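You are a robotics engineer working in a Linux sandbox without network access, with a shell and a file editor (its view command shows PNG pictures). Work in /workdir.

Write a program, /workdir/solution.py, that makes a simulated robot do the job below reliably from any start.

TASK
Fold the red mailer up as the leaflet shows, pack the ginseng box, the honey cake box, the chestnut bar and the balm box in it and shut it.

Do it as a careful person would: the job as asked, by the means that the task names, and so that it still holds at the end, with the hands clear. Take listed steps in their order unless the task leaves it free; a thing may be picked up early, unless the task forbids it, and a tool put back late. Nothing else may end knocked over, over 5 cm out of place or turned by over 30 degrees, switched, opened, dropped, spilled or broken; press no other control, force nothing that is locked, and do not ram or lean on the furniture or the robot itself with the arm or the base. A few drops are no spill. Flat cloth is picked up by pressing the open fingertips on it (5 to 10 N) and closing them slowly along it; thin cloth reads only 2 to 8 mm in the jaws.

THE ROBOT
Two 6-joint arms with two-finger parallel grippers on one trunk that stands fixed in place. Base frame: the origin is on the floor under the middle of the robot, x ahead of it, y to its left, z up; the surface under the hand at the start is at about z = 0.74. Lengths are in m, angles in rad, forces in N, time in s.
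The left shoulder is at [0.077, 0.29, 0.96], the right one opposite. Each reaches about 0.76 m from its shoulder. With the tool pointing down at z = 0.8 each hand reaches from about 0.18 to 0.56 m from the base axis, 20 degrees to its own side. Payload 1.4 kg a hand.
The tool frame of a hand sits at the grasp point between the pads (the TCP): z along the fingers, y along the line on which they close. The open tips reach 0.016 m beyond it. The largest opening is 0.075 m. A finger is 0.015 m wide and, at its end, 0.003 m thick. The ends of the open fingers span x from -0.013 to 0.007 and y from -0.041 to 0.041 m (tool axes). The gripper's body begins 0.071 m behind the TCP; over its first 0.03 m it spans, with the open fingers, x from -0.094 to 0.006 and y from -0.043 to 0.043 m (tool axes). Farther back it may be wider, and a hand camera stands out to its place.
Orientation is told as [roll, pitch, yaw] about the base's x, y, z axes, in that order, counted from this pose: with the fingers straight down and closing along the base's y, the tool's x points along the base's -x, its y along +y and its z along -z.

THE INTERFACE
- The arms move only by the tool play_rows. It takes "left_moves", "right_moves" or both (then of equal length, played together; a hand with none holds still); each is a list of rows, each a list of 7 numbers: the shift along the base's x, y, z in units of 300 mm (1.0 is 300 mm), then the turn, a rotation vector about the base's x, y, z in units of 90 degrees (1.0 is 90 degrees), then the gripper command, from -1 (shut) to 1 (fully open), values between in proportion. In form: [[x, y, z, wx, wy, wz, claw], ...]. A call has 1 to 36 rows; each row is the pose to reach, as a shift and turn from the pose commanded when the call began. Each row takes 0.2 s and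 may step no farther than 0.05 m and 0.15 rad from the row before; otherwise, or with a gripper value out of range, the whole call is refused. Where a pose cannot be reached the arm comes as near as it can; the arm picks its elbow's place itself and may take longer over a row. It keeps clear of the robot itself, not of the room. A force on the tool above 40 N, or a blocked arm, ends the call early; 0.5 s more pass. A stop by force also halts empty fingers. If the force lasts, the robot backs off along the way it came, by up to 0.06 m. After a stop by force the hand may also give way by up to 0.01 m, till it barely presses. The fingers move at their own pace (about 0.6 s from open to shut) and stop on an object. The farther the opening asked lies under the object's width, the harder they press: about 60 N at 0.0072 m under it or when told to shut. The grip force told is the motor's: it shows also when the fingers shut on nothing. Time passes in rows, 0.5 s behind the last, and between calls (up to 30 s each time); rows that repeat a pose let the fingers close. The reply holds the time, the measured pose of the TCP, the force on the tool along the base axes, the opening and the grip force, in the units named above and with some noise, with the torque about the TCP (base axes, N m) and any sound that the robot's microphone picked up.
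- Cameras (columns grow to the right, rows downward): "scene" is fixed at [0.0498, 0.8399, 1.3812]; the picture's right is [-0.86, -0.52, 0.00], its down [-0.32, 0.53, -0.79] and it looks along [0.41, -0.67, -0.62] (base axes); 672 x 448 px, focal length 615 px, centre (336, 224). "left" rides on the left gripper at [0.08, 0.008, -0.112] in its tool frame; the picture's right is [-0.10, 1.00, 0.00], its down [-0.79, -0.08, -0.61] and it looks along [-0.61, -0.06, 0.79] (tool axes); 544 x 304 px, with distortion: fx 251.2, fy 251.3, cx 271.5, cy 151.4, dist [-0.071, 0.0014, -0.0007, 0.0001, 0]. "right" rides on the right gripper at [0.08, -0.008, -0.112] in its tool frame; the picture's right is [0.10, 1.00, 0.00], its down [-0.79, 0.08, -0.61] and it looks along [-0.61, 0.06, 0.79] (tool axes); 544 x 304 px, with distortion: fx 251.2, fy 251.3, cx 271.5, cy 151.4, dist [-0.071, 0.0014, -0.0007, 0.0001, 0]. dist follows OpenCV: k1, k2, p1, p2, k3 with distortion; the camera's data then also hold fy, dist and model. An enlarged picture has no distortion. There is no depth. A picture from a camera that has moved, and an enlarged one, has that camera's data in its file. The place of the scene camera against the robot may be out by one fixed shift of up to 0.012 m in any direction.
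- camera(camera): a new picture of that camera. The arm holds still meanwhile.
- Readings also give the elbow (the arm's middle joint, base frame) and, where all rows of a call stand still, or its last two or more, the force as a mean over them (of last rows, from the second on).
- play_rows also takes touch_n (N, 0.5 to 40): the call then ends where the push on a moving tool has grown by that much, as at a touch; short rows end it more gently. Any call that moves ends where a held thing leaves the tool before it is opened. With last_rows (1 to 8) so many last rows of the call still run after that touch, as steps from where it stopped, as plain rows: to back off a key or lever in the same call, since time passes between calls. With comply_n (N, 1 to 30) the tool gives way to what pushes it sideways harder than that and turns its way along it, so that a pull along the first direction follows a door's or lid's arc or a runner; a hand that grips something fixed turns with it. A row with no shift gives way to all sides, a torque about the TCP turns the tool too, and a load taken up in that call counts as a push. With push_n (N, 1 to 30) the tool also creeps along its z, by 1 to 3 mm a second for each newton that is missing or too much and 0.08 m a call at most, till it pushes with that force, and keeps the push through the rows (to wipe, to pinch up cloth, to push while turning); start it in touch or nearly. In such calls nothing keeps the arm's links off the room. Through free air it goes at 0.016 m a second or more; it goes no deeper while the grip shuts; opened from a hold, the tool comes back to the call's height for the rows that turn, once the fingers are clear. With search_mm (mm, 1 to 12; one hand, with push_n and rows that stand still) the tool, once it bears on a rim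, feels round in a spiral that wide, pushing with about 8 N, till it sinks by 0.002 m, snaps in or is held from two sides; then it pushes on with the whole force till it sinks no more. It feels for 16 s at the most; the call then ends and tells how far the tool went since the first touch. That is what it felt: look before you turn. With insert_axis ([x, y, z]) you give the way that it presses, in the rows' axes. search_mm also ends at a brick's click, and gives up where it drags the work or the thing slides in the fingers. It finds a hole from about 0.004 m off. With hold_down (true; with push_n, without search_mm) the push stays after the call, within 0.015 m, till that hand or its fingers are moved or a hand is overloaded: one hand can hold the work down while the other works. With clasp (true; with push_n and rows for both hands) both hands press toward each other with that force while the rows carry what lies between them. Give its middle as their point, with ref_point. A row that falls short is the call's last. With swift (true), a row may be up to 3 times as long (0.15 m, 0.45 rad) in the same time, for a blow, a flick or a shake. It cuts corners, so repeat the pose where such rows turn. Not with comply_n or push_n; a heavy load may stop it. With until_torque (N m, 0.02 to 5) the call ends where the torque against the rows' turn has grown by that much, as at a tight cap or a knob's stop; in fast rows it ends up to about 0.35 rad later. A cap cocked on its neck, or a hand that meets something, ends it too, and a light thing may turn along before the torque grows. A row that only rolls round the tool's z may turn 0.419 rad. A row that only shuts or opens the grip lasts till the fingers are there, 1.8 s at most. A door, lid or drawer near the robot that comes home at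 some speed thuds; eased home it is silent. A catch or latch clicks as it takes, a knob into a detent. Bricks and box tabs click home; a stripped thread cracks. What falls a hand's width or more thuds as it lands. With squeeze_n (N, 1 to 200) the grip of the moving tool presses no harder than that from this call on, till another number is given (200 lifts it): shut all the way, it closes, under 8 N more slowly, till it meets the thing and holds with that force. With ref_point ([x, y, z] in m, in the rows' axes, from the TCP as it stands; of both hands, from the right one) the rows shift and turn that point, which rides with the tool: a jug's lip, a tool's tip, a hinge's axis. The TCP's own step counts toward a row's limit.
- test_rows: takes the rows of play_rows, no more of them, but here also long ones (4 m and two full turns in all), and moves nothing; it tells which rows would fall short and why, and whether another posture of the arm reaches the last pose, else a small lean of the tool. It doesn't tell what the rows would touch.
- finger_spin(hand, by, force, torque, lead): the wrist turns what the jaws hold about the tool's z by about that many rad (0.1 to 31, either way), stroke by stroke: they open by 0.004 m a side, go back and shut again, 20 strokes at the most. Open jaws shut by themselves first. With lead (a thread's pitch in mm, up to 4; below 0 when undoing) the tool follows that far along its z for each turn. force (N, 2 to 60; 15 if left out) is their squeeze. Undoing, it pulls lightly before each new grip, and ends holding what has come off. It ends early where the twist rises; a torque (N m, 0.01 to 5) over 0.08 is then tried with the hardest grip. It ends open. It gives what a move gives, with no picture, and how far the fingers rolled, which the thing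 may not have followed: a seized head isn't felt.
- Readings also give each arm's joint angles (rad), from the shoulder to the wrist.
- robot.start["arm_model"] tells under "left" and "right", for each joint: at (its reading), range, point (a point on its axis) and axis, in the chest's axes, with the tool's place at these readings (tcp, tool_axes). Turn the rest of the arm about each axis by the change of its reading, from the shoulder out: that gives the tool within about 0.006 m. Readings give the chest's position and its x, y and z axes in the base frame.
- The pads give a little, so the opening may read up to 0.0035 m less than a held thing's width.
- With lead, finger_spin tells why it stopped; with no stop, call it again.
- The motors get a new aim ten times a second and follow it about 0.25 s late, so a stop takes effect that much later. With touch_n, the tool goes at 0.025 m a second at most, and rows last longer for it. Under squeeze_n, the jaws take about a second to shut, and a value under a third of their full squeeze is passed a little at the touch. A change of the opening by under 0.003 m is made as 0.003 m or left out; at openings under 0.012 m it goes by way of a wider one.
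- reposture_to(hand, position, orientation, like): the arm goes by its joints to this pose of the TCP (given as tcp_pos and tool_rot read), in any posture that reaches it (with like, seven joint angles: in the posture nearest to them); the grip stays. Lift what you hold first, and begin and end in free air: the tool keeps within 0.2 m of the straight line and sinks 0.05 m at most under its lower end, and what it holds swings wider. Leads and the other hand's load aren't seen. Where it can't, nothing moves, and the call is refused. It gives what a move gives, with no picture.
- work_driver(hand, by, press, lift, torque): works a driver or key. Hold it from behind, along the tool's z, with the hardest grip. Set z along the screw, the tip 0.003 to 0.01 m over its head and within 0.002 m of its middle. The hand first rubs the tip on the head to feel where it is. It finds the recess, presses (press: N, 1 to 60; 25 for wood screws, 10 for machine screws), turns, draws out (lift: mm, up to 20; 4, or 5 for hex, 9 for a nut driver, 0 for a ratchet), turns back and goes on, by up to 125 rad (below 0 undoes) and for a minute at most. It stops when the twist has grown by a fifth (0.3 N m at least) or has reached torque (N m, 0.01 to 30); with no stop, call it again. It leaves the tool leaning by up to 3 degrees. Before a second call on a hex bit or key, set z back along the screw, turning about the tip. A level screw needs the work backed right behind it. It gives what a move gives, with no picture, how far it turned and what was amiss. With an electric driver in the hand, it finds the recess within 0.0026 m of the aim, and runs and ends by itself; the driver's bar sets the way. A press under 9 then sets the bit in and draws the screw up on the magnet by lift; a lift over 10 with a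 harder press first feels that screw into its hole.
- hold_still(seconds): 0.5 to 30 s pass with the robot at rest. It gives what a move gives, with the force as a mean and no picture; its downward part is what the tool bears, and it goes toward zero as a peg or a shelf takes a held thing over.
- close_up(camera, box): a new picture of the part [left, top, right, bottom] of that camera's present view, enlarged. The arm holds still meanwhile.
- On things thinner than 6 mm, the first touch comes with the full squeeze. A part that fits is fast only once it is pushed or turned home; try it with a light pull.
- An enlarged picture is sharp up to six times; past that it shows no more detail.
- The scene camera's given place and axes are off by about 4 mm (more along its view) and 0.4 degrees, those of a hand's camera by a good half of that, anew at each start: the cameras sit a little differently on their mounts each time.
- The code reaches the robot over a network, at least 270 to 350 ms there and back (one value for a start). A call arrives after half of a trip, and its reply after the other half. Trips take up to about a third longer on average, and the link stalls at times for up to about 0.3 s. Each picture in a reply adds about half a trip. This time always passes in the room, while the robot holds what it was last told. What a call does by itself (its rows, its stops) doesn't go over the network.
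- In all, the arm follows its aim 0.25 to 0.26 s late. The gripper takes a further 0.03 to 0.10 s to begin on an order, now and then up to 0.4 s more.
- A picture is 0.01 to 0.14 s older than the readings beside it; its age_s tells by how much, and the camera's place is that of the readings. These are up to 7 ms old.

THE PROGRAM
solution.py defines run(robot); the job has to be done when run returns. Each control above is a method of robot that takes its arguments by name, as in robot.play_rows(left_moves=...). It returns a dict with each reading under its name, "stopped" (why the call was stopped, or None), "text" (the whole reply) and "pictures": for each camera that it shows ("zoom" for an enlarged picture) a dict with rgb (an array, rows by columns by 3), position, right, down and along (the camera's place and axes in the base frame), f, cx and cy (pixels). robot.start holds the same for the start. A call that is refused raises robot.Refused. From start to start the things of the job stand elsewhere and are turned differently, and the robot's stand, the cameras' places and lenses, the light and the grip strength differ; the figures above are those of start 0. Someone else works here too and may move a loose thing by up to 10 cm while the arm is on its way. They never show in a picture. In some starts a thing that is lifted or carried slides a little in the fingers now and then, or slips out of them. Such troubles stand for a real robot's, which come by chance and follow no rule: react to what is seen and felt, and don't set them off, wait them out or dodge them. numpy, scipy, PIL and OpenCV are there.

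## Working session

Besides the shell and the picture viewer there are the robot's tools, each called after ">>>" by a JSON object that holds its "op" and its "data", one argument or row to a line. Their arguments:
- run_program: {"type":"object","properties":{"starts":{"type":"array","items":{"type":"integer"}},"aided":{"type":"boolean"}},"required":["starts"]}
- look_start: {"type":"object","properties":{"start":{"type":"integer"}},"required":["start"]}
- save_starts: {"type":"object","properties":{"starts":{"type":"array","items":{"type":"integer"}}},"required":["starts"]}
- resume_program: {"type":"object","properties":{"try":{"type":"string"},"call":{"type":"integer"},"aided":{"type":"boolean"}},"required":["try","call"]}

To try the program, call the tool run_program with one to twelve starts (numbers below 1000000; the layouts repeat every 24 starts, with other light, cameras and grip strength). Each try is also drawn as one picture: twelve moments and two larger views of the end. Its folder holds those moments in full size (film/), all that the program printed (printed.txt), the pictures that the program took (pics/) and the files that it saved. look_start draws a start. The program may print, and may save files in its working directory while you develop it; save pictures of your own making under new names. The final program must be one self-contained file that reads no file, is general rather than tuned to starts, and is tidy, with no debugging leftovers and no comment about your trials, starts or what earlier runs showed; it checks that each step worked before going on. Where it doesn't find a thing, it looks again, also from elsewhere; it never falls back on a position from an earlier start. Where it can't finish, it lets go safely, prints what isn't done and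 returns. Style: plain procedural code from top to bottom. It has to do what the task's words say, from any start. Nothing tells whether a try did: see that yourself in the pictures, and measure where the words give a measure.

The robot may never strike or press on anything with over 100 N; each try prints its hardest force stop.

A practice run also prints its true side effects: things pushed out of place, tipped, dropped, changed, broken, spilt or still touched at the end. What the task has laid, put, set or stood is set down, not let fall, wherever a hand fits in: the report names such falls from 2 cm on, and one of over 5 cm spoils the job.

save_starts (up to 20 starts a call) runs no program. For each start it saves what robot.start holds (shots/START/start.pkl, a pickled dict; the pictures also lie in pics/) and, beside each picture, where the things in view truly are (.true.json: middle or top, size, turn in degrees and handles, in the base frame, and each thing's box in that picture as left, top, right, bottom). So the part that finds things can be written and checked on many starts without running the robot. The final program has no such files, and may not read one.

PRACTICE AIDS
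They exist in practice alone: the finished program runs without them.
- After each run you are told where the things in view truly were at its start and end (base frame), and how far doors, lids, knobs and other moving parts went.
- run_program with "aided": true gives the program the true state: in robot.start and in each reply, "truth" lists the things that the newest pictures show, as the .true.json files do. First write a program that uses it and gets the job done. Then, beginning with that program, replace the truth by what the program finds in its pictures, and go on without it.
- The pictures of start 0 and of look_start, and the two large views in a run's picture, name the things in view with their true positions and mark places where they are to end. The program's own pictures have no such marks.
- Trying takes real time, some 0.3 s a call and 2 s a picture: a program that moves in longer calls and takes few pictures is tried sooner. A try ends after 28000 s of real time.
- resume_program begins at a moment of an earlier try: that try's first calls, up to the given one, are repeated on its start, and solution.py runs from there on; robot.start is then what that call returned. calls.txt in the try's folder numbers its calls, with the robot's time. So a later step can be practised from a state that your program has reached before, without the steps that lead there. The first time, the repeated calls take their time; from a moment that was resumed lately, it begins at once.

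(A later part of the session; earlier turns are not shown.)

```bash
cd /workdir && cat src/10_lib.py src/15_model.py
```

```text
import numpy as np
import cv2
from scipy.linalg import block_diag
from scipy.spatial.transform import Rotation

HANDS = ('left', 'right')
OTHER = {'left': 'right', 'right': 'left'}
SIDE = {'left': -1, 'right': 1}       # sign of u on each hand's side of the mailer
DOWN = np.diag([-1., 1., -1.])        # tool axes at roll = pitch = yaw = 0
UP = np.array([0., 0., 1.])
TABLE = 0.74
TIP = 0.016                           # fingertips beyond the TCP


class S:
    """What is known about the robot and the mailer at present."""
    robot = reply = None
    read, sent = {}, {}                       # (position, axes) by the motors: as measured and as commanded
    pos, rot, force, gap = {}, {}, {}, {}     # measured, with the arms' errors taken out
    aim = {}                                  # commanded (position, axes, opening), likewise
    errors = {'left': np.zeros(18), 'right': np.zeros(18), 'scene': np.zeros(6)}
    doubt = None                              # root of the errors' covariance
    pressing = {}                             # for a hand that keeps up a push: its pose at rest and its aim
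    origin = axes = None                      # the mailer's frame
    folds = {}                                # the angles of its panels, in degrees


class Failed(Exception):
    """A step that could not be brought to an end."""


def sin(degrees):
    return np.sin(np.radians(degrees))


def cos(degrees):
    return np.cos(np.radians(degrees))


def tan(degrees):
    return np.tan(np.radians(degrees))


def turn(vector):
    return cv2.Rodrigues(np.asarray(vector, float))[0]


def yawed(degrees):
    return turn([0, 0, np.radians(degrees)])


def rotvec(matrix):
    return Rotation.from_matrix(matrix).as_rotvec()


def unit(vector):
    return np.asarray(vector, float) / np.linalg.norm(vector)


# ---------------------------------------------------------------- the arms

def joint_lines(hand, position, axes):
    """A point on each joint's axis and its direction, from the shoulder out, for a pose of the tool."""
    foot, wrist = np.array([0.06, -0.3 * SIDE[hand], 0.96]), position - axes @ (0.0439, 0, 0.1663)
    ahead = unit((wrist - foot) * (1, 1, 0))
    across = np.array([-ahead[1], ahead[0], 0])
    link = unit(axes[:, 2] - across * (across @ axes[:, 2]))
    shoulder, pitch = foot + 0.02 * ahead, wrist - 0.074 * link
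    span = np.linalg.norm(pitch - shoulder)
    rise = np.arccos(min(1, (0.264 ** 2 + span ** 2 - 0.2522 ** 2) / (2 * 0.264 * span)))
    elbow = shoulder + turn(-rise * across) @ (pitch - shoulder) * 0.264 / span
    return [(foot, UP), (shoulder, across), (elbow, across), (pitch, across), (wrist, np.cross(link, across)), (wrist, axes[:, 2])]


MIDDLE = {hand: np.array([0.35, -0.15 * SIDE[hand], 0.85]) for hand in HANDS}
MIDDLE_LINES = {hand: joint_lines(hand, MIDDLE[hand], DOWN) for hand in HANDS}


def true_pose(hand, position, axes, errors=None, lines=None):
    """Where the tool is when the motors read a pose. The errors are the joints' offsets, a turn and a shift of the arm."""
    errors, middle = S.errors[hand] if errors is None else errors, MIDDLE[hand]
    lines = lines or joint_lines(hand, position, axes)
    for i in reversed(range(6)):
        (pivot, axis), (middle_pivot, middle_axis) = lines[i], MIDDLE_LINES[hand][i]
        spin = turn(axis * errors[i])
        position, axes = pivot + spin @ (position - pivot), spin @ axes
        middle = middle_pivot + turn(middle_axis * errors[i]) @ (middle - middle_pivot)
    spin = turn(errors[6:9])
    return MIDDLE[hand] + errors[9:12] + spin @ (position - middle), spin @ axes


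def motor_pose(hand, position, axes):
    """What the motors have to read for the tool to be in a pose."""
    guess = position, axes
    for _ in range(3):
        reached = true_pose(hand, *guess)
        guess = guess[0] + position - reached[0], guess[1] @ reached[1].T @ axes
    return guess[0], turn(rotvec(guess[1]))


# ---------------------------------------------------------------- moving

def note(reply):
    S.reply = reply
    for hand in HANDS:
        if hand + '_tcp_pos' in reply:
            S.read[hand] = np.array(reply[hand + '_tcp_pos']), Rotation.from_euler('xyz', reply[hand + '_tool_rot']).as_matrix() @ DOWN
            S.pos[hand], S.rot[hand] = true_pose(hand, *S.read[hand])
            S.force[hand] = np.array(reply[hand + '_ft_force'])
            S.gap[hand] = reply[hand + '_opening'] * 1000
    return reply


def aim_here(hand):
    S.sent[hand], S.aim[hand] = S.read[hand], (S.pos[hand], S.rot[hand], S.aim[hand][2])


def make_rows(paths, step, swing):
    """Cuts the hands' waypoints into equally many short steps."""
    rows = {hand: [S.aim[hand]] for hand in paths}
    for i in range(max(map(len, paths.values()))):
        legs, count = {}, 1
        for hand, path in paths.items():
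            start = rows[hand][-1]
            goal = [a if b is None else b for a, b in zip(start, path[min(i, len(path) - 1)])]
            shift, spin = goal[0] - start[0], rotvec(goal[1] @ start[1].T)
            legs[hand] = start, shift, spin, goal[2] - start[2]
            count = max(count, int(np.ceil(max(np.linalg.norm(shift) * 1000 / step, np.linalg.norm(spin) / swing))))
        for hand, (start, shift, spin, widen) in legs.items():
            for s in np.arange(1, count + 1) / count:
                rows[hand].append((start[0] + shift * s, turn(spin * s) @ start[1], start[2] + widen * s))
    return {hand: poses[1:] for hand, poses in rows.items()}


def move(step=45, swing=0.13, rest=0, **options):
    """Plays the waypoints given as left=[...] and right=[...]; False if the call ended early."""
    rows = make_rows({hand: options.pop(hand) for hand in HANDS if hand in options}, step, swing)
    rows = {hand: poses + poses[-1:] * rest for hand, poses in rows.items()}
    orders = {hand: [(*motor_pose(hand, p, axes), gap) for p, axes, gap in poses] for hand, poses in rows.items()}
    done, total = 0, len(next(iter(rows.values())))
    while done < total:
        count = min(36, total - done)
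        for hand, poses in orders.items():
            turns = [np.linalg.norm(rotvec(axes @ S.sent[hand][1].T)) for _, axes, _ in poses[done:done + count]]
            count = next((i for i, angle in enumerate(turns) if angle > 2.9), count)
        moves = {hand + '_moves': [[*((p - S.sent[hand][0]) / 0.3).tolist(),
                                    *(rotvec(axes @ S.sent[hand][1].T) / (np.pi / 2)).tolist(),
                                    float(np.clip(gap / 37.5 - 1, -1, 1))]
                                   for p, axes, gap in poses[done:done + count]] for hand, poses in orders.items()}
        reply = note(S.robot.play_rows(**moves, **options))
        done += count
        early = bool(reply['stopped']) or 'out of reach' in reply['text']
        for hand, poses in rows.items():
            S.aim[hand], S.sent[hand] = poses[done - 1], orders[hand][done - 1][:2]
            S.pressing.pop(hand, None)
        if early:
            for hand in HANDS if reply['stopped'] else rows:
                aim_here(hand)
            if reply['stopped'] and 'touch_n' in options and S.pressing:
                pressing = dict(S.pressing)
                move(**{hand: [aim] for hand, (_, aim) in pressing.items()}, step=10)
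                S.pressing = pressing
            return False
    return True


def go(hand, *path, **options):
    return move(**{hand: list(path)}, **options)


def wait(seconds):
    note(S.robot.hold_still(seconds=seconds))


def jaws(hand, gap, **options):
    return go(hand, (None, None, gap), **options)


# ---------------------------------------------------------------- the mailer's frame
# Millimetres from the middle of the base: u to the right, v toward the lid, z up from the table.

def set_frame(x, y, yaw):
    S.origin, S.axes = np.array([x, y, TABLE]), yawed(yaw)


def frame():
    return np.array([*S.origin[:2], np.degrees(np.arctan2(S.axes[1, 0], S.axes[0, 0]))])


def world(points):
    return S.origin + np.asarray(points, float) @ S.axes.T / 1000


def local(position):
    return (position - S.origin) @ S.axes * 1000


def tool(along, edge):
    """Tool axes with the fingers along one direction and their straight edge toward another."""
    z = unit(along)
    x = unit(np.asarray(edge, float) - z * (z @ edge))
    return S.axes @ np.stack([x, np.cross(z, x), z], 1)


def leaning(hand, out=0, back=0, roll=0):
    """Tool axes that lean toward the hand's own side and toward the robot, by degrees.

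    At roll 0 the fingers' straight edge faces the robot and the jaws shut along u; at 90 it faces the hand's own side.
    """
    return tool((-SIDE[hand] * tan(out), tan(back), -1), (SIDE[hand] * sin(roll), -cos(roll), 0))


def at(point, axes, gap=None, finger=0):
    """The waypoint that has the middle between the fingertips (or, with finger = +-1, one of them) at a point."""
    aside = finger * gap / 2000 if finger else 0
    return world(point) - TIP * axes[:, 2] - aside * axes[:, 1], axes, gap


def strained(hand, waypoint, force):
    """The aim that makes the soft wrist exert a force (N, mailer's axes) while it stands at a waypoint."""
    position, axes, gap = waypoint
    force, end = S.axes @ force, position + TIP * axes[:, 2]
    lines = joint_lines(hand, position, axes)
    for (pivot, axis), stiffness in ((lines[4], 15), (lines[3], 14)):
        spin = turn(axis * (axis @ np.cross(end - pivot, force)) / stiffness)
        position, axes = pivot + spin @ (position - pivot), spin @ axes
    return position + force / 2200, axes, gap


def by(shift, hand, gap=None):
    """The waypoint that lies a shift away from the hand's present aim."""
    return S.aim[hand][0] + S.axes @ np.asarray(shift, float) / 1000, None, gap


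def tip(hand, finger=0):
    return local(S.pos[hand] + S.rot[hand] @ (0, finger * S.gap[hand] / 2000, TIP))


def lag(hand):
    """How far the fingertips stay behind their aim."""
    return local(S.aim[hand][0] + TIP * S.aim[hand][1][:, 2]) - tip(hand)


def follow(hand, waypoints, most=45, **options):
    """Takes the fingertips through waypoints against a load, aiming beyond each by what the soft wrist gives way."""
    beyond = lag(hand) * (1, 1, 0)
    for position, axes, gap in waypoints:
        if not go(hand, (position + S.axes @ beyond / 1000, axes, gap), **options):
            return False
        beyond = lag(hand) * (1, 1, 0)
        beyond *= min(1, most / (np.linalg.norm(beyond) + 1e-9))
    return True


def touch_down(hand, newtons=3, depth=-16, finger=0):
    """Lowers the hand till it touches; gives the height of the fingertips there."""
    go(hand, by((0, 0, depth - tip(hand, finger)[2]), hand), step=5, touch_n=newtons)
    return tip(hand, finger)[2]


def push(hand, force, rounds=2):
    """Presses on what the hand touches (N, mailer's axes), and keeps pressing till the hand is moved."""
    at_rest, asked = (S.pos[hand], S.rot[hand], None), np.array(force, float)
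    for _ in range(rounds):
        go(hand, strained(hand, at_rest, asked), step=10, rest=1)
        missing = force + S.axes.T @ S.force[hand]
        if np.linalg.norm(missing) < 4:
            break
        asked += 0.8 * missing
    S.pressing[hand] = at_rest, S.aim[hand]


def lift_off(*hands, height=45):
    """Ends a press without dragging what was pressed, and rises."""
    paths = {}
    for hand in hands:
        position, axes = S.pos[hand], S.rot[hand]
        paths[hand] = [(position + (0, 0, up / 1000), axes, None) for up in (2, 5, height)]
    move(**paths)


# ---------------------------------------------------------------- the mailer's shape

def both_halves(outline):
    return outline + [(-u, v) for u, v in outline[::-1]]


# name: (parent, a point of its crease, the way in which it leaves the crease, outline), all on the flat blank
PANELS = {
    'base': (None, None, None, both_halves([(108.3, -66.5), (108.3, 66.5)])),
    'front': ('base', (0, -66.5), (0, -1), both_halves([(0.1, -119), (6.5, -121), (10, -124.5), (12, -129.8), (105.5, -129.8), (105.5, -66.5)])),
    'back': ('base', (0, 66.5), (0, 1), both_halves([(105.5, 66.5), (105.5, 129.5)])),
    'lid': ('back', (0, 129.5), (0, 1), both_halves([(99.3, 129.5), (99.3, 259)])),
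    'flap': ('lid', (0, 259), (0, 1), both_halves([(93.5, 259), (93.5, 297), (91.5, 304), (88, 309.5), (81, 314), (74, 315.8)])),
}
for side, s in SIDE.items():
    ear = [(105, 70.3), (165, 70.3), (168.7, 74), (168.7, 112), (144.5, 124.8), (105, 127.5)]
    for name, parent, crease, outline in (
            ('front ear', 'front', 105, [(u, -v) for u, v in ear]),
            ('back ear', 'back', 105, ear),
            ('wing', 'lid', 97.5, [(97.5, 132), (109, 134), (116, 137.7), (123, 143.4), (135.5, 157.7), (149.3, 181),
                                   (152.4, 188.4), (152.4, 233.3), (97.5, 254)]),
            ('outer', 'base', 108.3, [(108.3, -68.3), (171.3, -68.3), (171.3, 68.3), (108.3, 68.3)]),
            ('top', side + ' outer', 171.3, [(171.3, -66), (178.1, -64), (178.1, 64), (171.3, 66)]),
            ('inner', side + ' top', 178.1, [(178.1, -64), (241, -61), (241, 61), (178.1, 64)])):
        PANELS[f'{side} {name}'] = parent, (s * crease, 0), (s, 0), [(s * u, v) for u, v in outline]


def panel_poses(folds):
    """The turn and shift that take each panel from the flat blank to its place, for fold angles in degrees."""
    poses = {'base': (np.eye(3), np.zeros(3))}
    for name, (parent, crease, way, _) in PANELS.items():
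        if parent:
            axes, shift = poses[parent]
            spin, pivot = turn(np.cross((*way, 0), (0, 0, np.radians(folds.get(name, 0))))), np.array([*crease, 1.5])
            poses[name] = axes @ spin, shift + axes @ (pivot - spin @ pivot)
    return poses


def outlines(folds):
    """The corners of every panel in the mailer's frame."""
    return {name: np.array([(u, v, 1.5) for u, v in PANELS[name][3]]) @ axes.T + shift
            for name, (axes, shift) in panel_poses(folds).items()}
```

```bash
cd /workdir && cat src/20_see.py src/30_fold.py dev/harness.py
```

```text
# ---------------------------------------------------------------- seeing the mailer

def project(view, points):
    """Pixels of points that are given in a camera's own axes."""
    x, y = np.moveaxis(np.clip(points[..., :2] / np.maximum(points[..., 2:], 1e-3), -1.6, 1.6), -1, 0)
    k1, k2, p1, p2, k3 = view.get('dist', np.zeros(5))
    r2 = x * x + y * y
    radial = 1 + r2 * (k1 + r2 * (k2 + r2 * k3))
    x, y = x * radial + 2 * p1 * x * y + p2 * (r2 + 2 * x * x), y * radial + p1 * (r2 + 2 * y * y) + 2 * p2 * x * y
    return np.stack([view['cx'] + view['f'] * x, view['cy'] + view.get('fy', view['f']) * y], -1)


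def sample(image, pixels):
    """The image at pixels of any shape; 0 outside it."""
    x, y = (pixels[..., i].reshape(-1, 1).astype(np.float32) for i in (0, 1))
    parts = [cv2.remap(image, x[i:i + 30000], y[i:i + 30000], cv2.INTER_LINEAR) for i in range(0, len(x), 30000)]
    return np.concatenate(parts).reshape(pixels.shape[:-1] + image.shape[2:])


def ramp(values, zero, one):
    return np.clip((values - zero) / (one - zero), 0, 1)


def redness(rgb):
    """1 where a picture shows the red card, -1 where it surely does not, 0 where the dark robot may hide it."""
    r, g, b = np.moveaxis(cv2.GaussianBlur(rgb.astype(np.float32), (0, 0), 0.7), -1, 0)
    red = ramp(g / (r + 1), 0.66, 0.44) * ramp((g - b) / (np.maximum(r - b, 0) + 2), 0.42, 0.22)
    return (red * ramp(r, 20, 45) - (1 - red) * ramp(g, 50, 75)).astype(np.float32)


def rims(spacing=6):
    """Points along the edge of every panel, on the flat blank."""
    points = {}
    for name, (*_, outline) in PANELS.items():
        corners = np.array([(u, v, 1.5) for u, v in outline])
        points[name] = np.vstack([np.linspace(a, b, int(np.linalg.norm(b - a) / spacing) + 1, endpoint=False)
                                  for a, b in zip(corners, np.roll(corners, -1, 0))])
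    return points


RIMS = rims()


def silhouette(view, eye, folds):
    """Points of the mailer's outline as a camera sees it, by panel: their flat places, pixels and outward normals."""
    position, axes = eye
    drawn, seen = np.zeros(view['red'].shape, np.uint8), {}
    for name, (spin, shift) in panel_poses(folds).items():
        flat = RIMS[name] + (0, 0, 1.5 * np.sign((position - shift) @ spin[:, 2] - 1.5))
        points = (flat @ spin.T + shift - position) @ axes
        pixels = project(view, points)
        if (points[:, 2] > 20).any():
            cv2.fillPoly(drawn, [np.round(pixels * 16).astype(np.int32)], 1, shift=4)
            seen[name] = flat, pixels, (np.abs(points[:, :2]) < 1.3 * points[:, 2:]).all(1)
    found, size = {}, np.array(drawn.shape[::-1])
    for name, (flat, pixels, ahead) in seen.items():
        along = np.roll(pixels, -1, 0) - pixels
        middle = pixels + along / 2
        normal = along[:, ::-1] * (1, -1) / (np.linalg.norm(along, axis=1, keepdims=True) + 1e-9)
        normal *= np.sign((normal * middle).sum(1) @ np.linalg.norm(along, axis=1))
        free = sample(drawn, middle[:, None] + normal[:, None] * [[2.5], [4.5], [7]]).max(1) == 0
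        keep = free & ahead & np.roll(ahead, -1) & ((middle > 3) & (middle < size - 4)).all(1)
        if keep.any():
            found[name] = (flat + np.roll(flat, -1, 0))[keep] / 2, middle[keep], normal[keep]
    return found


def find_edges(view, outline, reach):
    """For each point of an outline, the nearest step from red to not red along its normal."""
    edges, steps = {}, np.arange(-reach - 4, reach + 5)
    for name, (flat, pixels, normal) in outline.items():
        profile = sample(view['red'], pixels[:, None] + normal[:, None] * steps[:, None])
        windows = np.lib.stride_tricks.sliding_window_view(profile, 9, 1)
        inner, outer = windows[..., :4].mean(2), -windows[..., 5:].mean(2)
        best = (np.minimum(inner, outer) + 0.3 * (inner + outer) - 0.3 * np.abs(steps[4:-4]) / reach).argmax(1)
        rows = np.arange(len(best))
        inner, outer = inner[rows, best, None], outer[rows, best, None]
        clear = np.minimum(inner, outer)[:, 0] > 0.4
        offset = steps[4:-4][best] + ramp(windows[rows, best], -outer.clip(0.4), inner.clip(0.4)).sum(1) - 4.5
        if clear.any():
            edges[name] = flat[clear], (pixels + normal * offset[:, None])[clear], normal[clear]
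    return edges


def misfit(view, eye, poses, edges):
    """By how many pixels the mailer's outline misses the edges found for it."""
    if not edges:
        return np.zeros(0)
    points = np.vstack([flat @ poses[name][0].T + poses[name][1] for name, (flat, _, _) in edges.items()])
    pixels, normals = (np.vstack([edge[i] for edge in edges.values()]) for i in (1, 2))
    return ((project(view, (points - eye[0]) @ eye[1]) - pixels) * normals).sum(1)


def fit(views, model, spread, reaches):
    """Finds the small corrections with which model(corrections) -> (cameras, folds) matches the pictures.

    spread is the root of their covariance beforehand. Gives them, their covariance, and how many points of the
    outline each picture shows in place.
    """
    x = np.zeros(len(spread))
    for reach in reaches:
        eyes, folds = model(spread @ x)
        edges = [find_edges(view, silhouette(view, eye, folds), reach) for view, eye in zip(views, eyes)]

        def errors(x):
            eyes, folds = model(spread @ x)
            poses = panel_poses(folds)
            return [misfit(view, eye, poses, found) for view, eye, found in zip(views, eyes, edges)]

        error = np.concatenate(errors(x))
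        slopes = np.stack([(np.concatenate(errors(x + step)) - error) / 0.01 for step in np.eye(len(x)) * 0.01], 1)
        change = np.zeros(len(x))
        for scale in (reach, reach / 2, reach / 4, reach / 4):
            weight = 1 / (1 + ((error + slopes @ change) / scale) ** 2) ** 2 / (2 + reach / 3) ** 2
            normal = slopes.T @ (slopes * weight[:, None]) + np.eye(len(x))
            change = -np.linalg.solve(normal, slopes.T @ (weight * error) + x)
        x += change
    return spread @ x, spread @ np.linalg.solve(normal, spread.T), [int((np.abs(e) < 2).sum()) for e in errors(x)]


def as_view(camera, picture):
    """A picture together with its camera's pose: on the tool for a hand's camera, in the room for the scene camera."""
    position, axes = picture['position'], np.stack([picture['right'], picture['down'], picture['along']], 1)
    view = dict(picture, camera=camera, red=redness(picture['rgb']), mount=(position, axes))
    if camera in HANDS:
        tcp, tool_axes = S.read[camera]
        view.update(read=(tcp, tool_axes), lines=joint_lines(camera, tcp, tool_axes),
                    mount=((position - tcp) @ tool_axes, tool_axes.T @ axes))
    return view


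def picture(camera):
    return as_view(camera, S.robot.camera(camera=camera)['pictures'][camera])


def camera_pose(view, errors=None):
    errors = (errors or S.errors)[view['camera']]
    position, axes = view['mount'][0] + errors[-6:-3], turn(errors[-3:]) @ view['mount'][1]
    if view['camera'] in HANDS:
        tcp, tool_axes = true_pose(view['camera'], *view['read'], errors, view['lines'])
        position, axes = tcp + tool_axes @ position, tool_axes @ axes
    return position, axes


def eye_of(pose, place=None):
    """A camera's pose in the frame of the mailer, which stands at a place (x, y, yaw)."""
    x, y, yaw = frame() if place is None else place
    axes = yawed(yaw)
    return (pose[0] - (x, y, TABLE)) @ axes * 1000, axes.T @ pose[1]


def calibrate(views, place_doubt=(0.015, 0.015, 3)):
    """Learns the errors of the arms and the cameras, and where the flat blank lies, from pictures of it."""
    arm = [0.012, 0.012, 0.012, 0.06, 0.035, 0.05] + [0.008] * 3 + [0.007] * 3 + [0.0022] * 3 + [0.004] * 3
    doubt = np.diag(arm + arm + [0.008] * 3 + [0.007] * 3) if S.doubt is None else S.doubt

    def corrected(x):
        return {name: S.errors[name] + part for name, part in zip(S.errors, np.split(x, (18, 36, 42)))}

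    def model(x):
        errors = corrected(x)
        return [eye_of(camera_pose(view, errors), frame() + x[42:]) for view in views], {}

    x, covariance, found = fit(views, model, block_diag(doubt, np.diag(place_doubt)), (36, 28, 20, 14, 9, 5, 3, 3))
    S.errors, S.doubt = corrected(x), np.linalg.cholesky(covariance[:42, :42])
    set_frame(*(frame() + x[42:]))
    for hand in S.sent:
        S.aim[hand] = (*true_pose(hand, *S.sent[hand]), S.aim[hand][2])
        S.pos[hand], S.rot[hand] = true_pose(hand, *S.read[hand])
    return found


def look(*loose, cameras=('scene',) + HANDS, doubt=(0.008, 0.008, 3)):
    """Finds anew where the partly folded mailer stands, and the angles of the panels named."""
    views = [picture(camera) for camera in cameras]
    return refit(views, loose, doubt)


def refit(views, loose, doubt=(0.008, 0.008, 3)):
    poses = [camera_pose(view) for view in views]

    def model(x):
        wobbles = x[3 + len(loose):].reshape(-1, 3)
        eyes = [eye_of((position, turn(wobble) @ axes), frame() + x[:3]) for (position, axes), wobble in zip(poses, wobbles)]
        return eyes, {**S.folds, **{name: S.folds.get(name, 0) + change for name, change in zip(loose, x[3:])}}

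    x, covariance, found = fit(views, model, np.diag([*doubt] + [8] * len(loose) + [0.003] * 3 * len(views)), (24, 16, 10, 6, 4, 3))
    S.folds = model(x)[1]
    set_frame(*(frame() + x[:3]))
    return np.sqrt(np.diag(covariance))[:3 + len(loose)], found


# ---------------------------------------------------------------- folding

def park(hand, gap=None):
    """The waypoint at which a hand is out of the way on its own side."""
    return np.array([0.30, -0.36 * SIDE[hand], 0.98]), DOWN, gap


def survey():
    """Pictures of the flat blank from many postures of both hands, and what they tell about the arms."""
    place, views = frame(), []
    set_frame(0.38, np.clip(place[1], -0.06, 0.03), -90)
    for u, v, z, *lean in ((130, -40, 170, 0, 0, 0), (130, -15, 80, 0, 25, 0), (130, -68, 80, 21, 0, 90),
                           (130, 20, 80, 40, 30, 92), (200, -40, 80, 48, 10, 0), (160, -60, 80, 22, 8, -70)):
        move(**{hand: [at((SIDE[hand] * u, v, z), leaning(hand, *lean), 75)] for hand in HANDS}, rest=2)
        views += [picture(hand) for hand in HANDS]
    move(**{hand: [park(hand)] for hand in HANDS}, rest=2)
    views += [picture(camera) for camera in ('scene',) + HANDS]
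    set_frame(*place)
    return calibrate(views)


def drag_to(x, y, yaw):
    """Slides the flat blank to a new place under the fingertips of both hands."""
    spots = {hand: np.array([SIDE[hand] * 140, 0]) for hand in HANDS}
    axes = {hand: tool((-0.15 * SIDE[hand], 0, -1), (0, -1, 0)) for hand in HANDS}
    move(**{hand: [at((*spots[hand], 60), axes[hand], 0), at((*spots[hand], 14), axes[hand])] for hand in HANDS})
    level = {hand: touch_down(hand) - 2 for hand in HANDS}
    start = np.array([*S.origin[:2], np.degrees(np.arctan2(S.axes[1, 0], S.axes[0, 0]))])
    paths = {hand: [] for hand in HANDS}
    for s in (0, 0, 0, 0.2, 0.4, 0.6, 0.8, 1):
        set_frame(*(start + s * ((x, y, yaw) - start)))
        for hand in HANDS:
            paths[hand].append(at((*spots[hand], level[hand]), axes[hand]))
    press = dict(step=6, push_n=7, insert_axis=[0, 0, -1])
    move(**paths, **press)
    dbg('dragged', *HANDS)
    for _ in range(2):
        short = {hand: np.append(spots[hand] - tip(hand)[:2], 0) for hand in HANDS}
        if max(map(np.linalg.norm, short.values())) > 4:
            move(**{hand: [by(1.1 * short[hand], hand)] for hand in HANDS}, **press)
            dbg('more', *HANDS)
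    lift_off(*HANDS)


def press_on(hand, spot, axes, newtons=20, approach=50):
    go(hand, at((*spot, approach), axes, 0), at((*spot, 16), axes))
    touch_down(hand)
    push(hand, (0, 0, -newtons))


def prise_up_front():
    """Holds the back wall down and lifts the front edge by friction, till the blank stays bent at the back crease."""
    u, spot, radius = -50, (30, 114), 196
    hook, hold = leaning('left', 0, -1, 90), leaning('right', 24, -12, -70)
    move(left=[at((u, -150, 45), hook, 0), at((u, -143, 16), hook)],
         right=[at((*spot, 45), hold, 0), at((*spot, 16), hold)])
    touch_down('right')
    level = touch_down('left', 2.5)
    go('left', by((0, 0, -7), 'left'))
    push('right', (0, 0, -9))
    dbg('pushing', 'right')
    go('right', by((0, -42, 0), 'right'), step=5, rest=1)
    dbg('dragged', 'right')
    push('right', (0, -4, -23))
    S.origin = world((0, tip('left')[1] + 132.5, 0))
    dbg('held', *HANDS)

    def arc(angle, along, axes, gap=0, ahead=0, sink=0):
        across = 1.4 * min(angle / 12, 1)
        force = (0, along * cos(angle) + across * sin(angle), across * cos(angle) - along * sin(angle))
        point = (u, 63.5 - (radius - ahead) * cos(angle), level - sink + (radius - ahead) * sin(angle))
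        return strained('left', at(point, axes, gap, -1), force)

    go('left', arc(0, 8, hook, sink=7), step=12)
    go('left', *[arc(angle, 8, leaning('left', 0, -1 - angle / 2, 90)) for angle in (2, 4, 7, 10, 14, 17, 20)], step=6, rest=10)
    dbg('20', 'left')
    go('left', arc(10, 7, leaning('left', 0, -5, 90)), arc(3, 5, hook), arc(3, 0, hook, ahead=-15), step=12)
    dbg('down', 'left')

    scoop = leaning('left', 0, 24, 90)
    go('left', at((u, -146, 40), scoop, 20, -1), at((u, -140, 14), scoop, 75, -1))
    level = touch_down('left', 2.5, finger=-1)
    go('left', arc(0, 5, scoop, 75, sink=-1), step=12, rest=1)
    dbg('scoop', 'left')
    go('left', *[arc(angle, 5, scoop, 75) for angle in (1, 2, 4, 7, 10)], step=6)
    dbg('10', 'left')
    go('left', *[arc(angle, 3, scoop, 75, ahead=4 + angle / 5) for angle in (20, 30, 40, 50, 60, 70, 78, 85)], step=12)
    dbg('85', *HANDS)
    wait(10)
    go('left', *[arc(angle, 0, scoop, 75, ahead=22) for angle in (72, 60, 48)], step=20)
    dbg('48', 'left')
    go('left', arc(48, 0, scoop, 35, ahead=22), arc(48, 0, scoop, 0, ahead=22), step=8, rest=3)
    dbg('pinched', 'left')
    lift_off('right', height=60)


def raise_front():
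    """Stands the pinched front wall up and folds it on, so that it springs back upright."""
    u, upright = -50, leaning('left', 6, 0, 90)
    set_frame(0.378, S.origin[1], -100)
    go('left', at((u, -55, 95), leaning('left', 3, 12, 90)), at((u, -66.5, 60), upright), step=15)
    dbg('upright', 'left')
    grip = touch_down('left', 4, depth=10)
    S.origin = world((0, tip('left')[1] + 66.5, 0))
    dbg('touched', 'left')
    press_on('right', (60, 20), leaning('right', 26, 0, 10))

    def arc(angle, gap, radius=47):
        point = (u, -66.5 - radius * cos(angle) - 1.5 * sin(angle), 1.5 + radius * sin(angle) - 1.5 * cos(angle))
        return at(point, upright, gap, -1)

    go('left', strained('left', arc(90, 12, grip), (0, 3, 0)), rest=1)
    dbg('opened', 'left')
    follow('left', [arc(92, 30), *[arc(angle, 55) for angle in (98, 106, 114, 122, 129, 135, 135)]], step=12)
    dbg('135', 'left')
< truncated lines 310-319 >
...over like a page, so that the back wall springs back upright."""

    def page(angle, radius, u=78, out=50, behind=8):
        point = (u, 66.5 + radius * cos(angle) + behind * sin(angle), radius * sin(angle) - behind * cos(angle))
        return at(point, leaning('right', out, 0, 0))

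    press_on('left', (-165, -25), leaning('left', 20, 0, -55), 20, approach=100)
    lift_off('right', height=60)
    S.folds.update(front=82, back=40)
    locate('front', 'back')
    dbg('holding', 'left')
    go('right', at((200, 90, 110), page(0, 0, out=56)[1], 0), page(15, 130, 200, 56))
    go('right', page(13, 130, out=56), step=25)
    dbg('under', 'right')
    go('right', page(25, 148, out=56), page(40, 160, out=56), page(55, 160, out=56), step=20)
    dbg('55', 'right')
    go('right', page(70, 150, out=54), page(85, 135), step=20)
    dbg('85', 'right')
    go('right', page(100, 125), page(116, 115), page(128, 105), step=20)
    dbg('pass2', 'right')
    follow('right', [page(132, 88), page(135, 72), page(137, 62), page(137, 62)], step=20)
    dbg('hinge', 'right')
    push('right', (0, -3, -11), rounds=3)
    wait(20)
    dbg('pressed', *HANDS)
    lift_off('right', height=12)
    go('right', *[page(angle, 100, 85) for angle in (125, 110, 95, 78)], page(72, 115, 190), step=25)
    dbg('rest2', 'right')
    lift_off('left', height=100)
    go('right', at((200, 0, 160), page(0, 0)[1]))
    S.folds.update(back=82)


def tuck_ears(hand):
    """Sweeps both ears on one side round with a fingertip, so far that they spring back square to their walls."""
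    side, holder = SIDE[hand], OTHER[hand]
    # For each angle of an ear, how the hand leans so that only the fingertip touches it.
    leans = {1: {-22: (56, -8, 20), 0: (62, -8, 20), 30: (63, -6, 20), 55: (59, 18, 20), 80: (58, 30, 24), 95: (47, 28, 68), 110: (39, 26, 98), 160: (40, 32, 92)},
             -1: {0: (18, 13, -70), 35: (22, 8, -70), 70: (25, 3, -70), 130: (25, -4, -70), 160: (25, -12, -70)}}

    def sweep(end, angle, radius=46, z=21, behind=7):
        point = (side * (105 + radius * cos(angle) + behind * sin(angle)),
                 end * (67.5 - radius * sin(angle) + behind * cos(angle)), z)
        lean = [np.interp(angle, list(leans[end]), values) for values in zip(*leans[end].values())]
        return at(point, leaning(hand, *lean), 0)

    go(hand, at((side * 205, 0, 110), sweep(1, 35)[1], 0))
    press_on(holder, (-side * 55, -5), leaning(holder, 20, 12, 90), approach=110)
    locate('front', 'back')
    go(hand, at((side * 182, 92, 66), sweep(1, 35)[1]), sweep(1, -22), step=30)
    for end in (1, -1):
        dbg('behind', hand)
        go(hand, *[sweep(end, angle) for angle in (0, 15, 30, 43, 55, 68, 80, 95, 110, 122)], step=10)
        dbg('120', hand)
        follow(hand, [sweep(end, angle) for angle in (140, 155, 158)], step=10)
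        dbg('ear', hand)
        wait(8)
        go(hand, *[sweep(end, angle) for angle in (135, 110, 95, 80, 62)], step=20)
        dbg('rest', hand)
        if end == 1:
            go(hand, sweep(1, 55, z=80), sweep(-1, 30, z=95), sweep(-1, -25, z=85), sweep(-1, -25), step=30)
    go(hand, by((0, 0, 80), hand))
    lift_off(holder, height=110)
    S.folds.update({hand + ' front ear': 90, hand + ' back ear': 88, 'front': 77})
    locate('front', 'back', hand + ' front ear', hand + ' back ear')


def front_grip(hand, z, gap=None):
    return at((SIDE[hand] * 62, -68, z), leaning(hand, 21, 0, 90), gap)


def pinch_front(hand):
    go(hand, front_grip(hand, 115, 50))
    go(hand, front_grip(hand, 42), step=25)
    jaws(hand, 0, rest=1)


def let_go_front(hand):
    go(hand, (S.pos[hand], S.rot[hand], None), (None, None, 30), rest=1)
    go(hand, by((0, 0, 75), hand))


def shift_box(hand, x, y, yaw):
    """Slides the mailer to another place by its front wall."""
    pinch_front(hand)
    set_frame(x, y, yaw)
    go(hand, front_grip(hand, 44), step=15, swing=0.08, rest=1)
    let_go_front(hand)


def raised(hand, angle, radius=110, behind=6):
    """The waypoint from which a fingertip props a side panel at an angle."""
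    point = (SIDE[hand] * (108.3 + radius * cos(angle) + behind * sin(angle)), min(-15, angle - 45), radius * sin(angle) - behind * cos(angle))
    return at(point, leaning(hand, 50 - angle / 4, 10 + angle / 6, 0), 0)


def raise_side(hand):
    """Tilts the mailer by its front wall, slips a fingertip under one side panel and folds the panel up."""
    side, holder, scoop = SIDE[hand], OTHER[hand], leaning(hand, 50, 10, 0)
    go(hand, at((side * 262, -45, 110), scoop, 0))
    pinch_front(holder)
    dbg('pinched', holder)
    go(holder, front_grip(holder, 98), step=15)
    go(hand, at((side * 262, -45, 16), scoop), at((side * 222, -45, 11), scoop), step=25)
    dbg('under', *HANDS)
    go(holder, front_grip(holder, 48), step=15)
    touch_down(holder, 4, depth=20)
    push(holder, (0, 0, -14))
    dbg('down', *HANDS)
    go(hand, *[raised(hand, angle) for angle in (15, 30, 45, 60, 75, 88)], step=15)
    dbg('raised', hand)
    go(hand, raised(hand, 60), raised(hand, 30, 120), step=30)
    let_go_front(holder)
    S.folds.update({hand + ' outer': 38, hand + ' top': 4, hand + ' inner': 3, 'front': 83})
    locate('back', hand + ' outer')
    go(hand, raised(hand, 25, 160), raised(hand, 50, 170))


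def roll_side(hand, first):
    """Stands one side wall up, rolls its inner half over the ears and squeezes the tabs into their slots."""
    side, holder, v = SIDE[hand], OTHER[hand], -15
    astride_ears = leaning(holder, 0, 28, 0)
    move(**{hand: [raised(hand, 50, 170), raised(hand, 22, 160), raised(hand, 22)],
            holder: [at((-side * 120, -20, 150), astride_ears, 36), at((-side * 104, -20, 100), astride_ears)]})
    go(holder, at((-side * 104, 3, 36), astride_ears), step=30)
    go(holder, (None, None, 0), rest=3, squeeze_n=10)
    dbg('ears', holder)
    go(holder, at((-side * 104, 3, 16 if first else 28), astride_ears), step=5, rest=1)
    dbg('ears down', holder)
    S.folds.update(front=87, back=86)
    locate('front', 'back', hand + ' outer')

    def rolled(angle, out, radius=46, behind=6):
        point = (side * (108.3 - radius * sin(angle) + behind * cos(angle)), v, 64.5 + radius * cos(angle) + behind * sin(angle))
        return at(point, leaning(hand, out, 25, 0))

    def astride(inner, gap, z, out=0):
        return at((side * (inner + gap / 2), v, z), leaning(hand, out, 25, 0), gap)

    go(hand, *[raised(hand, angle) for angle in (45, 60, 75, 90)], step=20)
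    dbg('raised', hand)
    if not go(hand, *[rolled(angle, 22 - angle / 4) for angle in (10, 30, 50, 68, 82)], step=12): raise Failed
    dbg('rolled', hand)
    if not go(hand, astride(62, 62, 74), astride(62, 58, 58), astride(63, 52, 44), astride(70, 44, 32), step=6, rest=1): raise Failed
    dbg('half', hand)
    for _ in range(5):
        S.variant = variant = (getattr(S, 'variant', -1) + 1) % 5
        go(hand, astride(76, 37, 24), astride(78, 35, 15), step=6, rest=1, squeeze_n=200)
        dbg(f'V{variant} deep', hand)
        if variant == 0:
            go(hand, astride(105, 0, 17), rest=4)
        elif variant == 1:
            go(hand, astride(84, 28, 18, -5), astride(92, 18, 19, 2), astride(103, 0, 20, 12), swing=0.06, rest=3)
            dbg('rocked', hand)
            go(hand, astride(105, 0, 19, -3), swing=0.06, rest=2)
        elif variant == 2:
            for _ in range(3):
                go(hand, astride(105, 0, 18), rest=3)
                dbg('pulse', hand)
                gap = S.gap[hand] + 6
                go(hand, astride(111 - gap, gap, 18), rest=1)
            go(hand, astride(105, 0, 18), rest=3)
        elif variant == 3:
            go(hand, astride(105, 0, 22), astride(105, 0, 48), step=3, rest=2, squeeze_n=18)
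            dbg('risen', hand)
            go(hand, astride(105, 0, 20), step=4, rest=1)
        else:
            go(hand, astride(76, 37, 54), astride(105, 0, 56), rest=4)
            dbg('top', hand)
            go(hand, astride(105, 0, 56, 18), swing=0.06, rest=2)
            dbg('top rocked', hand)
            go(hand, astride(105, 0, 56, -8), swing=0.06, rest=2)
        dbg('squeezed', hand)
        snap('squeezed', (side * 90, 0, 30), 0.22)
        if S.gap[hand] < 12 and variant != 3:
            go(hand, (None, None, 0), rest=1, squeeze_n=14)
            go(hand, by((0, 0, -14), hand), step=3, rest=1)
            dbg('pressed', hand)
        go(hand, astride(76, 37, 24), rest=2, squeeze_n=200)
        dbg('opened', hand)
        if mocked() or now(hand + ' inner wall') + now(hand + ' wall top') > 172:
            break
    go(hand, astride(80, 44, 40), astride(80, 44, 110), step=25)
    dbg('off', hand)
    go(holder, (S.pos[holder], S.rot[holder], None), (None, None, 36), rest=1, squeeze_n=200)
    go(holder, by((0, -20, 90), holder))
    S.folds.update({hand + ' outer': 90, hand + ' top': 90, hand + ' inner': 90, 'front': 88, 'back': 88})
    locate('back', hand + ' outer')

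# ---------------- dev harness
import pickle,builtins,time
np.set_printoptions(precision=1,suppress=True,linewidth=200)
_LOG=open('log.txt','w')
def print(*a): builtins.print(*a,file=_LOG);_LOG.flush()
S.truth={};S.n=0
_note=note
def note(r):
    for t in r.get('truth',[]): S.truth[t['name']]=t
    if r.get('stopped') and 'changed by as much' not in r['stopped']: print('   !!',r['stopped'][:140])
    for l in r.get('text','').split('\n'):
        if 'out of reach' in l or any(w in l.lower() for w in('sound','heard','click','microph')): print('   !!',l[:200])
    return _note(r)
def start(robot):
    S.robot=robot;note(robot.start)
    for h in HANDS: S.sent[h]=S.read[h];S.aim[h]=(S.pos[h],S.rot[h],S.gap[h] if S.gap[h]>4 else 0)
S.T=np.zeros(3);S.Tc=np.zeros(2)
def to_cal(x,y,yaw): return np.r_[S.Tc+yawed(S.T[2])[:2,:2]@((x,y)-S.Tc)+S.T[:2],yaw+S.T[2]]
def true_place(): m=S.truth['red mailer'];return to_cal(*m['centre'][:2],m['yaw'])
def true_frame(): set_frame(*true_place())
def tie():
    m=S.truth['red mailer'];S.Tc=np.array(m['centre'][:2]);S.T=frame()-(*S.Tc,m['yaw']);print('tie',S.T*(1e3,1e3,1),*[np.degrees(S.errors[h][:6]) for h in HANDS])
def now(n): return 0 if mocked() else S.truth['red mailer '+n]['now']
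def ang():
    t={x['name']:x for x in S.reply.get('truth',[])};m=S.truth['red mailer']
    return ' '.join(f"{''.join(w[0] for w in n.split()[2:])}={x['now']:.0f}" for n,x in sorted(t.items()) if 'now' in x and abs(x['now'])>0.9)+f" |M{np.round(local(np.r_[true_place()[:2],m['centre'][2]]),0)} {true_place()[2]-frame()[2]:.0f}"+(f" tilt{m['tilt']}" if m['tilt'] else '')
def dbg(tag,*hs):
    print(f"{tag} #{0 if mocked() else S.robot.n}",' '.join(f"{h[0]}{np.round(tip(h))} lag{np.round(lag(h))} F{np.round(S.axes.T@S.force[h],1)}"+(f" o{S.gap[h]:.1f}" if S.gap[h]>1 else '')+(f" g{S.reply[h+'_finger_force']:.0f} T{S.reply[h+'_torque'][0]:.2f}" if S.gap[h]>1 and S.reply.get(h+'_finger_force',0)>3 else '') for h in hs).replace('. ',' ').replace('.]',']').replace('  ',' '),ang())
def proj(c,P):
    d=np.asarray(P,float)-c['position'];z=d@c['along'];return c['cx']+c['f']*(d@c['right'])/z,c['cy']+c['f']*(d@c['down'])/z
def keep(tag,r,key):
    for t in r.get('truth',[]): S.truth[t['name']]=t
    S.reply=dict(S.reply,truth=r.get('truth',[]))
    S.n+=1;pic=r['pictures'][key]
    if replaying(): return pic
    pickle.dump(dict(tag=tag,pic=pic,p=dict(S.pos),R=dict(S.rot),o=dict(S.gap),truth=dict(S.truth)),open(f'k{S.n:03d}_{tag}.pkl','wb'))
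    return pic
def snap(tag,point=None,w=0.55,cam='scene'):
    if mocked(): return
    if point is None or cam!='scene' or not hasattr(S,'scene'):
        pic=keep(tag,S.robot.camera(camera=cam),cam)
        if cam=='scene': S.scene=pic
        return
    P=world(point);u,v=proj(S.scene,P);s=w*S.scene['f']/np.linalg.norm(P-S.scene['position'])
    keep(tag,S.robot.close_up(camera='scene',box=[int(x) for x in(max(0,u-s/2),max(0,v-s/3),min(672,u+s/2),min(448,v+s/3))]),'zoom')
def picture(camera):
    r=S.robot.camera(camera=camera);pic=r['pictures'][camera]
    for t in r.get('truth',[]): S.truth[t['name']]=t
    S.n+=1;v=as_view(camera,pic)
    if camera=='scene': S.scene=pic
    if not replaying(): pickle.dump(dict(tag='%d'%S.robot.n,view={k:x for k,x in v.items() if k!='red'},pic=pic,errors=S.errors,frame=frame(),folds=dict(S.folds),truth=dict(S.truth),place=true_place(),gap=dict(S.gap)),open(f'v{S.robot.n:03d}_{camera}.pkl','wb'))
    return v
LONG={'outer':'outer wall','top':'wall top','inner':'inner wall','front':'front wall','back':'back wall','wing':'lid wing','flap':'tuck flap'}
def tname(n): return 'red mailer '+' '.join(n.split()[:-1]+[LONG.get(n.split()[-1],n.split()[-1])])
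def locate(*loose,**k):
    if mocked(): return
    sd,found=look(*loose,**k);e=(frame()-true_place())*(1e3,1e3,1)
    print(f'look #{S.robot.n} err',e,'sd',sd[:3]*(1e3,1e3,1),found,' '.join(f"{n}={S.folds[n]:.0f}/{S.truth.get(tname(n),{}).get('now',-99):.0f}" for n in loose))
    if np.hypot(*e[:2])>5 or abs(e[2])>2: print('   LOOK OFF');true_frame()
def mocked(): return type(S.robot).__name__=='Mock'
import glob,os,json
class Proxy:
    """records replies; on a resumed try serves the recorded ones first"""
    def __init__(s,robot):
        s.r=robot;s.Refused=robot.Refused;s.old=[];s.start=robot.start;s.f=open('rec.pkl','wb');s.i=open('rec.idx','w');s.n=0
        if robot.start.get('t',0)>0.05:
            key=s.key(robot.start);best=None
            for d in sorted(glob.glob('/workdir/runs/*/rec.idx'),reverse=True)[:150]:
                for n,l in enumerate(open(d)):
                    k=json.loads(l)
                    if n and abs(k[0]-key[0])<0.6 and len(k)==len(key):
                        e=np.abs(np.subtract(k,key)[1:]).max()+.001*abs(k[0]-key[0])
                        if best is None or e<best[0]-1e-9: best=e,d,n
            assert best[0]<.002,best
            f=open(best[1][:-3]+'pkl','rb');recs=[pickle.load(f) for _ in range(best[2]+1)]
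            builtins.print('resumed',best,file=_LOG);s.start=recs[0][1];s.old=recs[1:]
        s.put('start',s.start)
    def key(s,r): return [r.get('t',0)]+[float(x) for h in HANDS for x in r.get(h+'_tcp_pos',[])]
    def put(s,name,r):
        pickle.dump((name,r),s.f);s.f.flush();s.i.write(json.dumps(s.key(r))+'\n');s.i.flush()
    def __getattr__(s,name):
        def call(**k):
            if s.old:
                n,r=s.old.pop(0)
                if n!=name: builtins.print('REPLAY MISMATCH',s.n,n,name,file=_LOG)
            else: r=getattr(s.r,name)(**k)
            s.n+=1;s.put(name,r);return r
        return call
_start=start
def start(robot): _start(robot if type(robot).__name__=='Mock' else Proxy(robot))
def replaying(): return not mocked() and len(S.robot.old)>0
_print=print
def print(*a):
    if not (S.robot is not None and replaying()): _print(*a)

_survey=survey
def survey():
    if not mocked(): f=_survey();print('survey',f);tie();return
    global picture,calibrate
    picture=lambda c:None;calibrate=lambda v:None;_survey()
```

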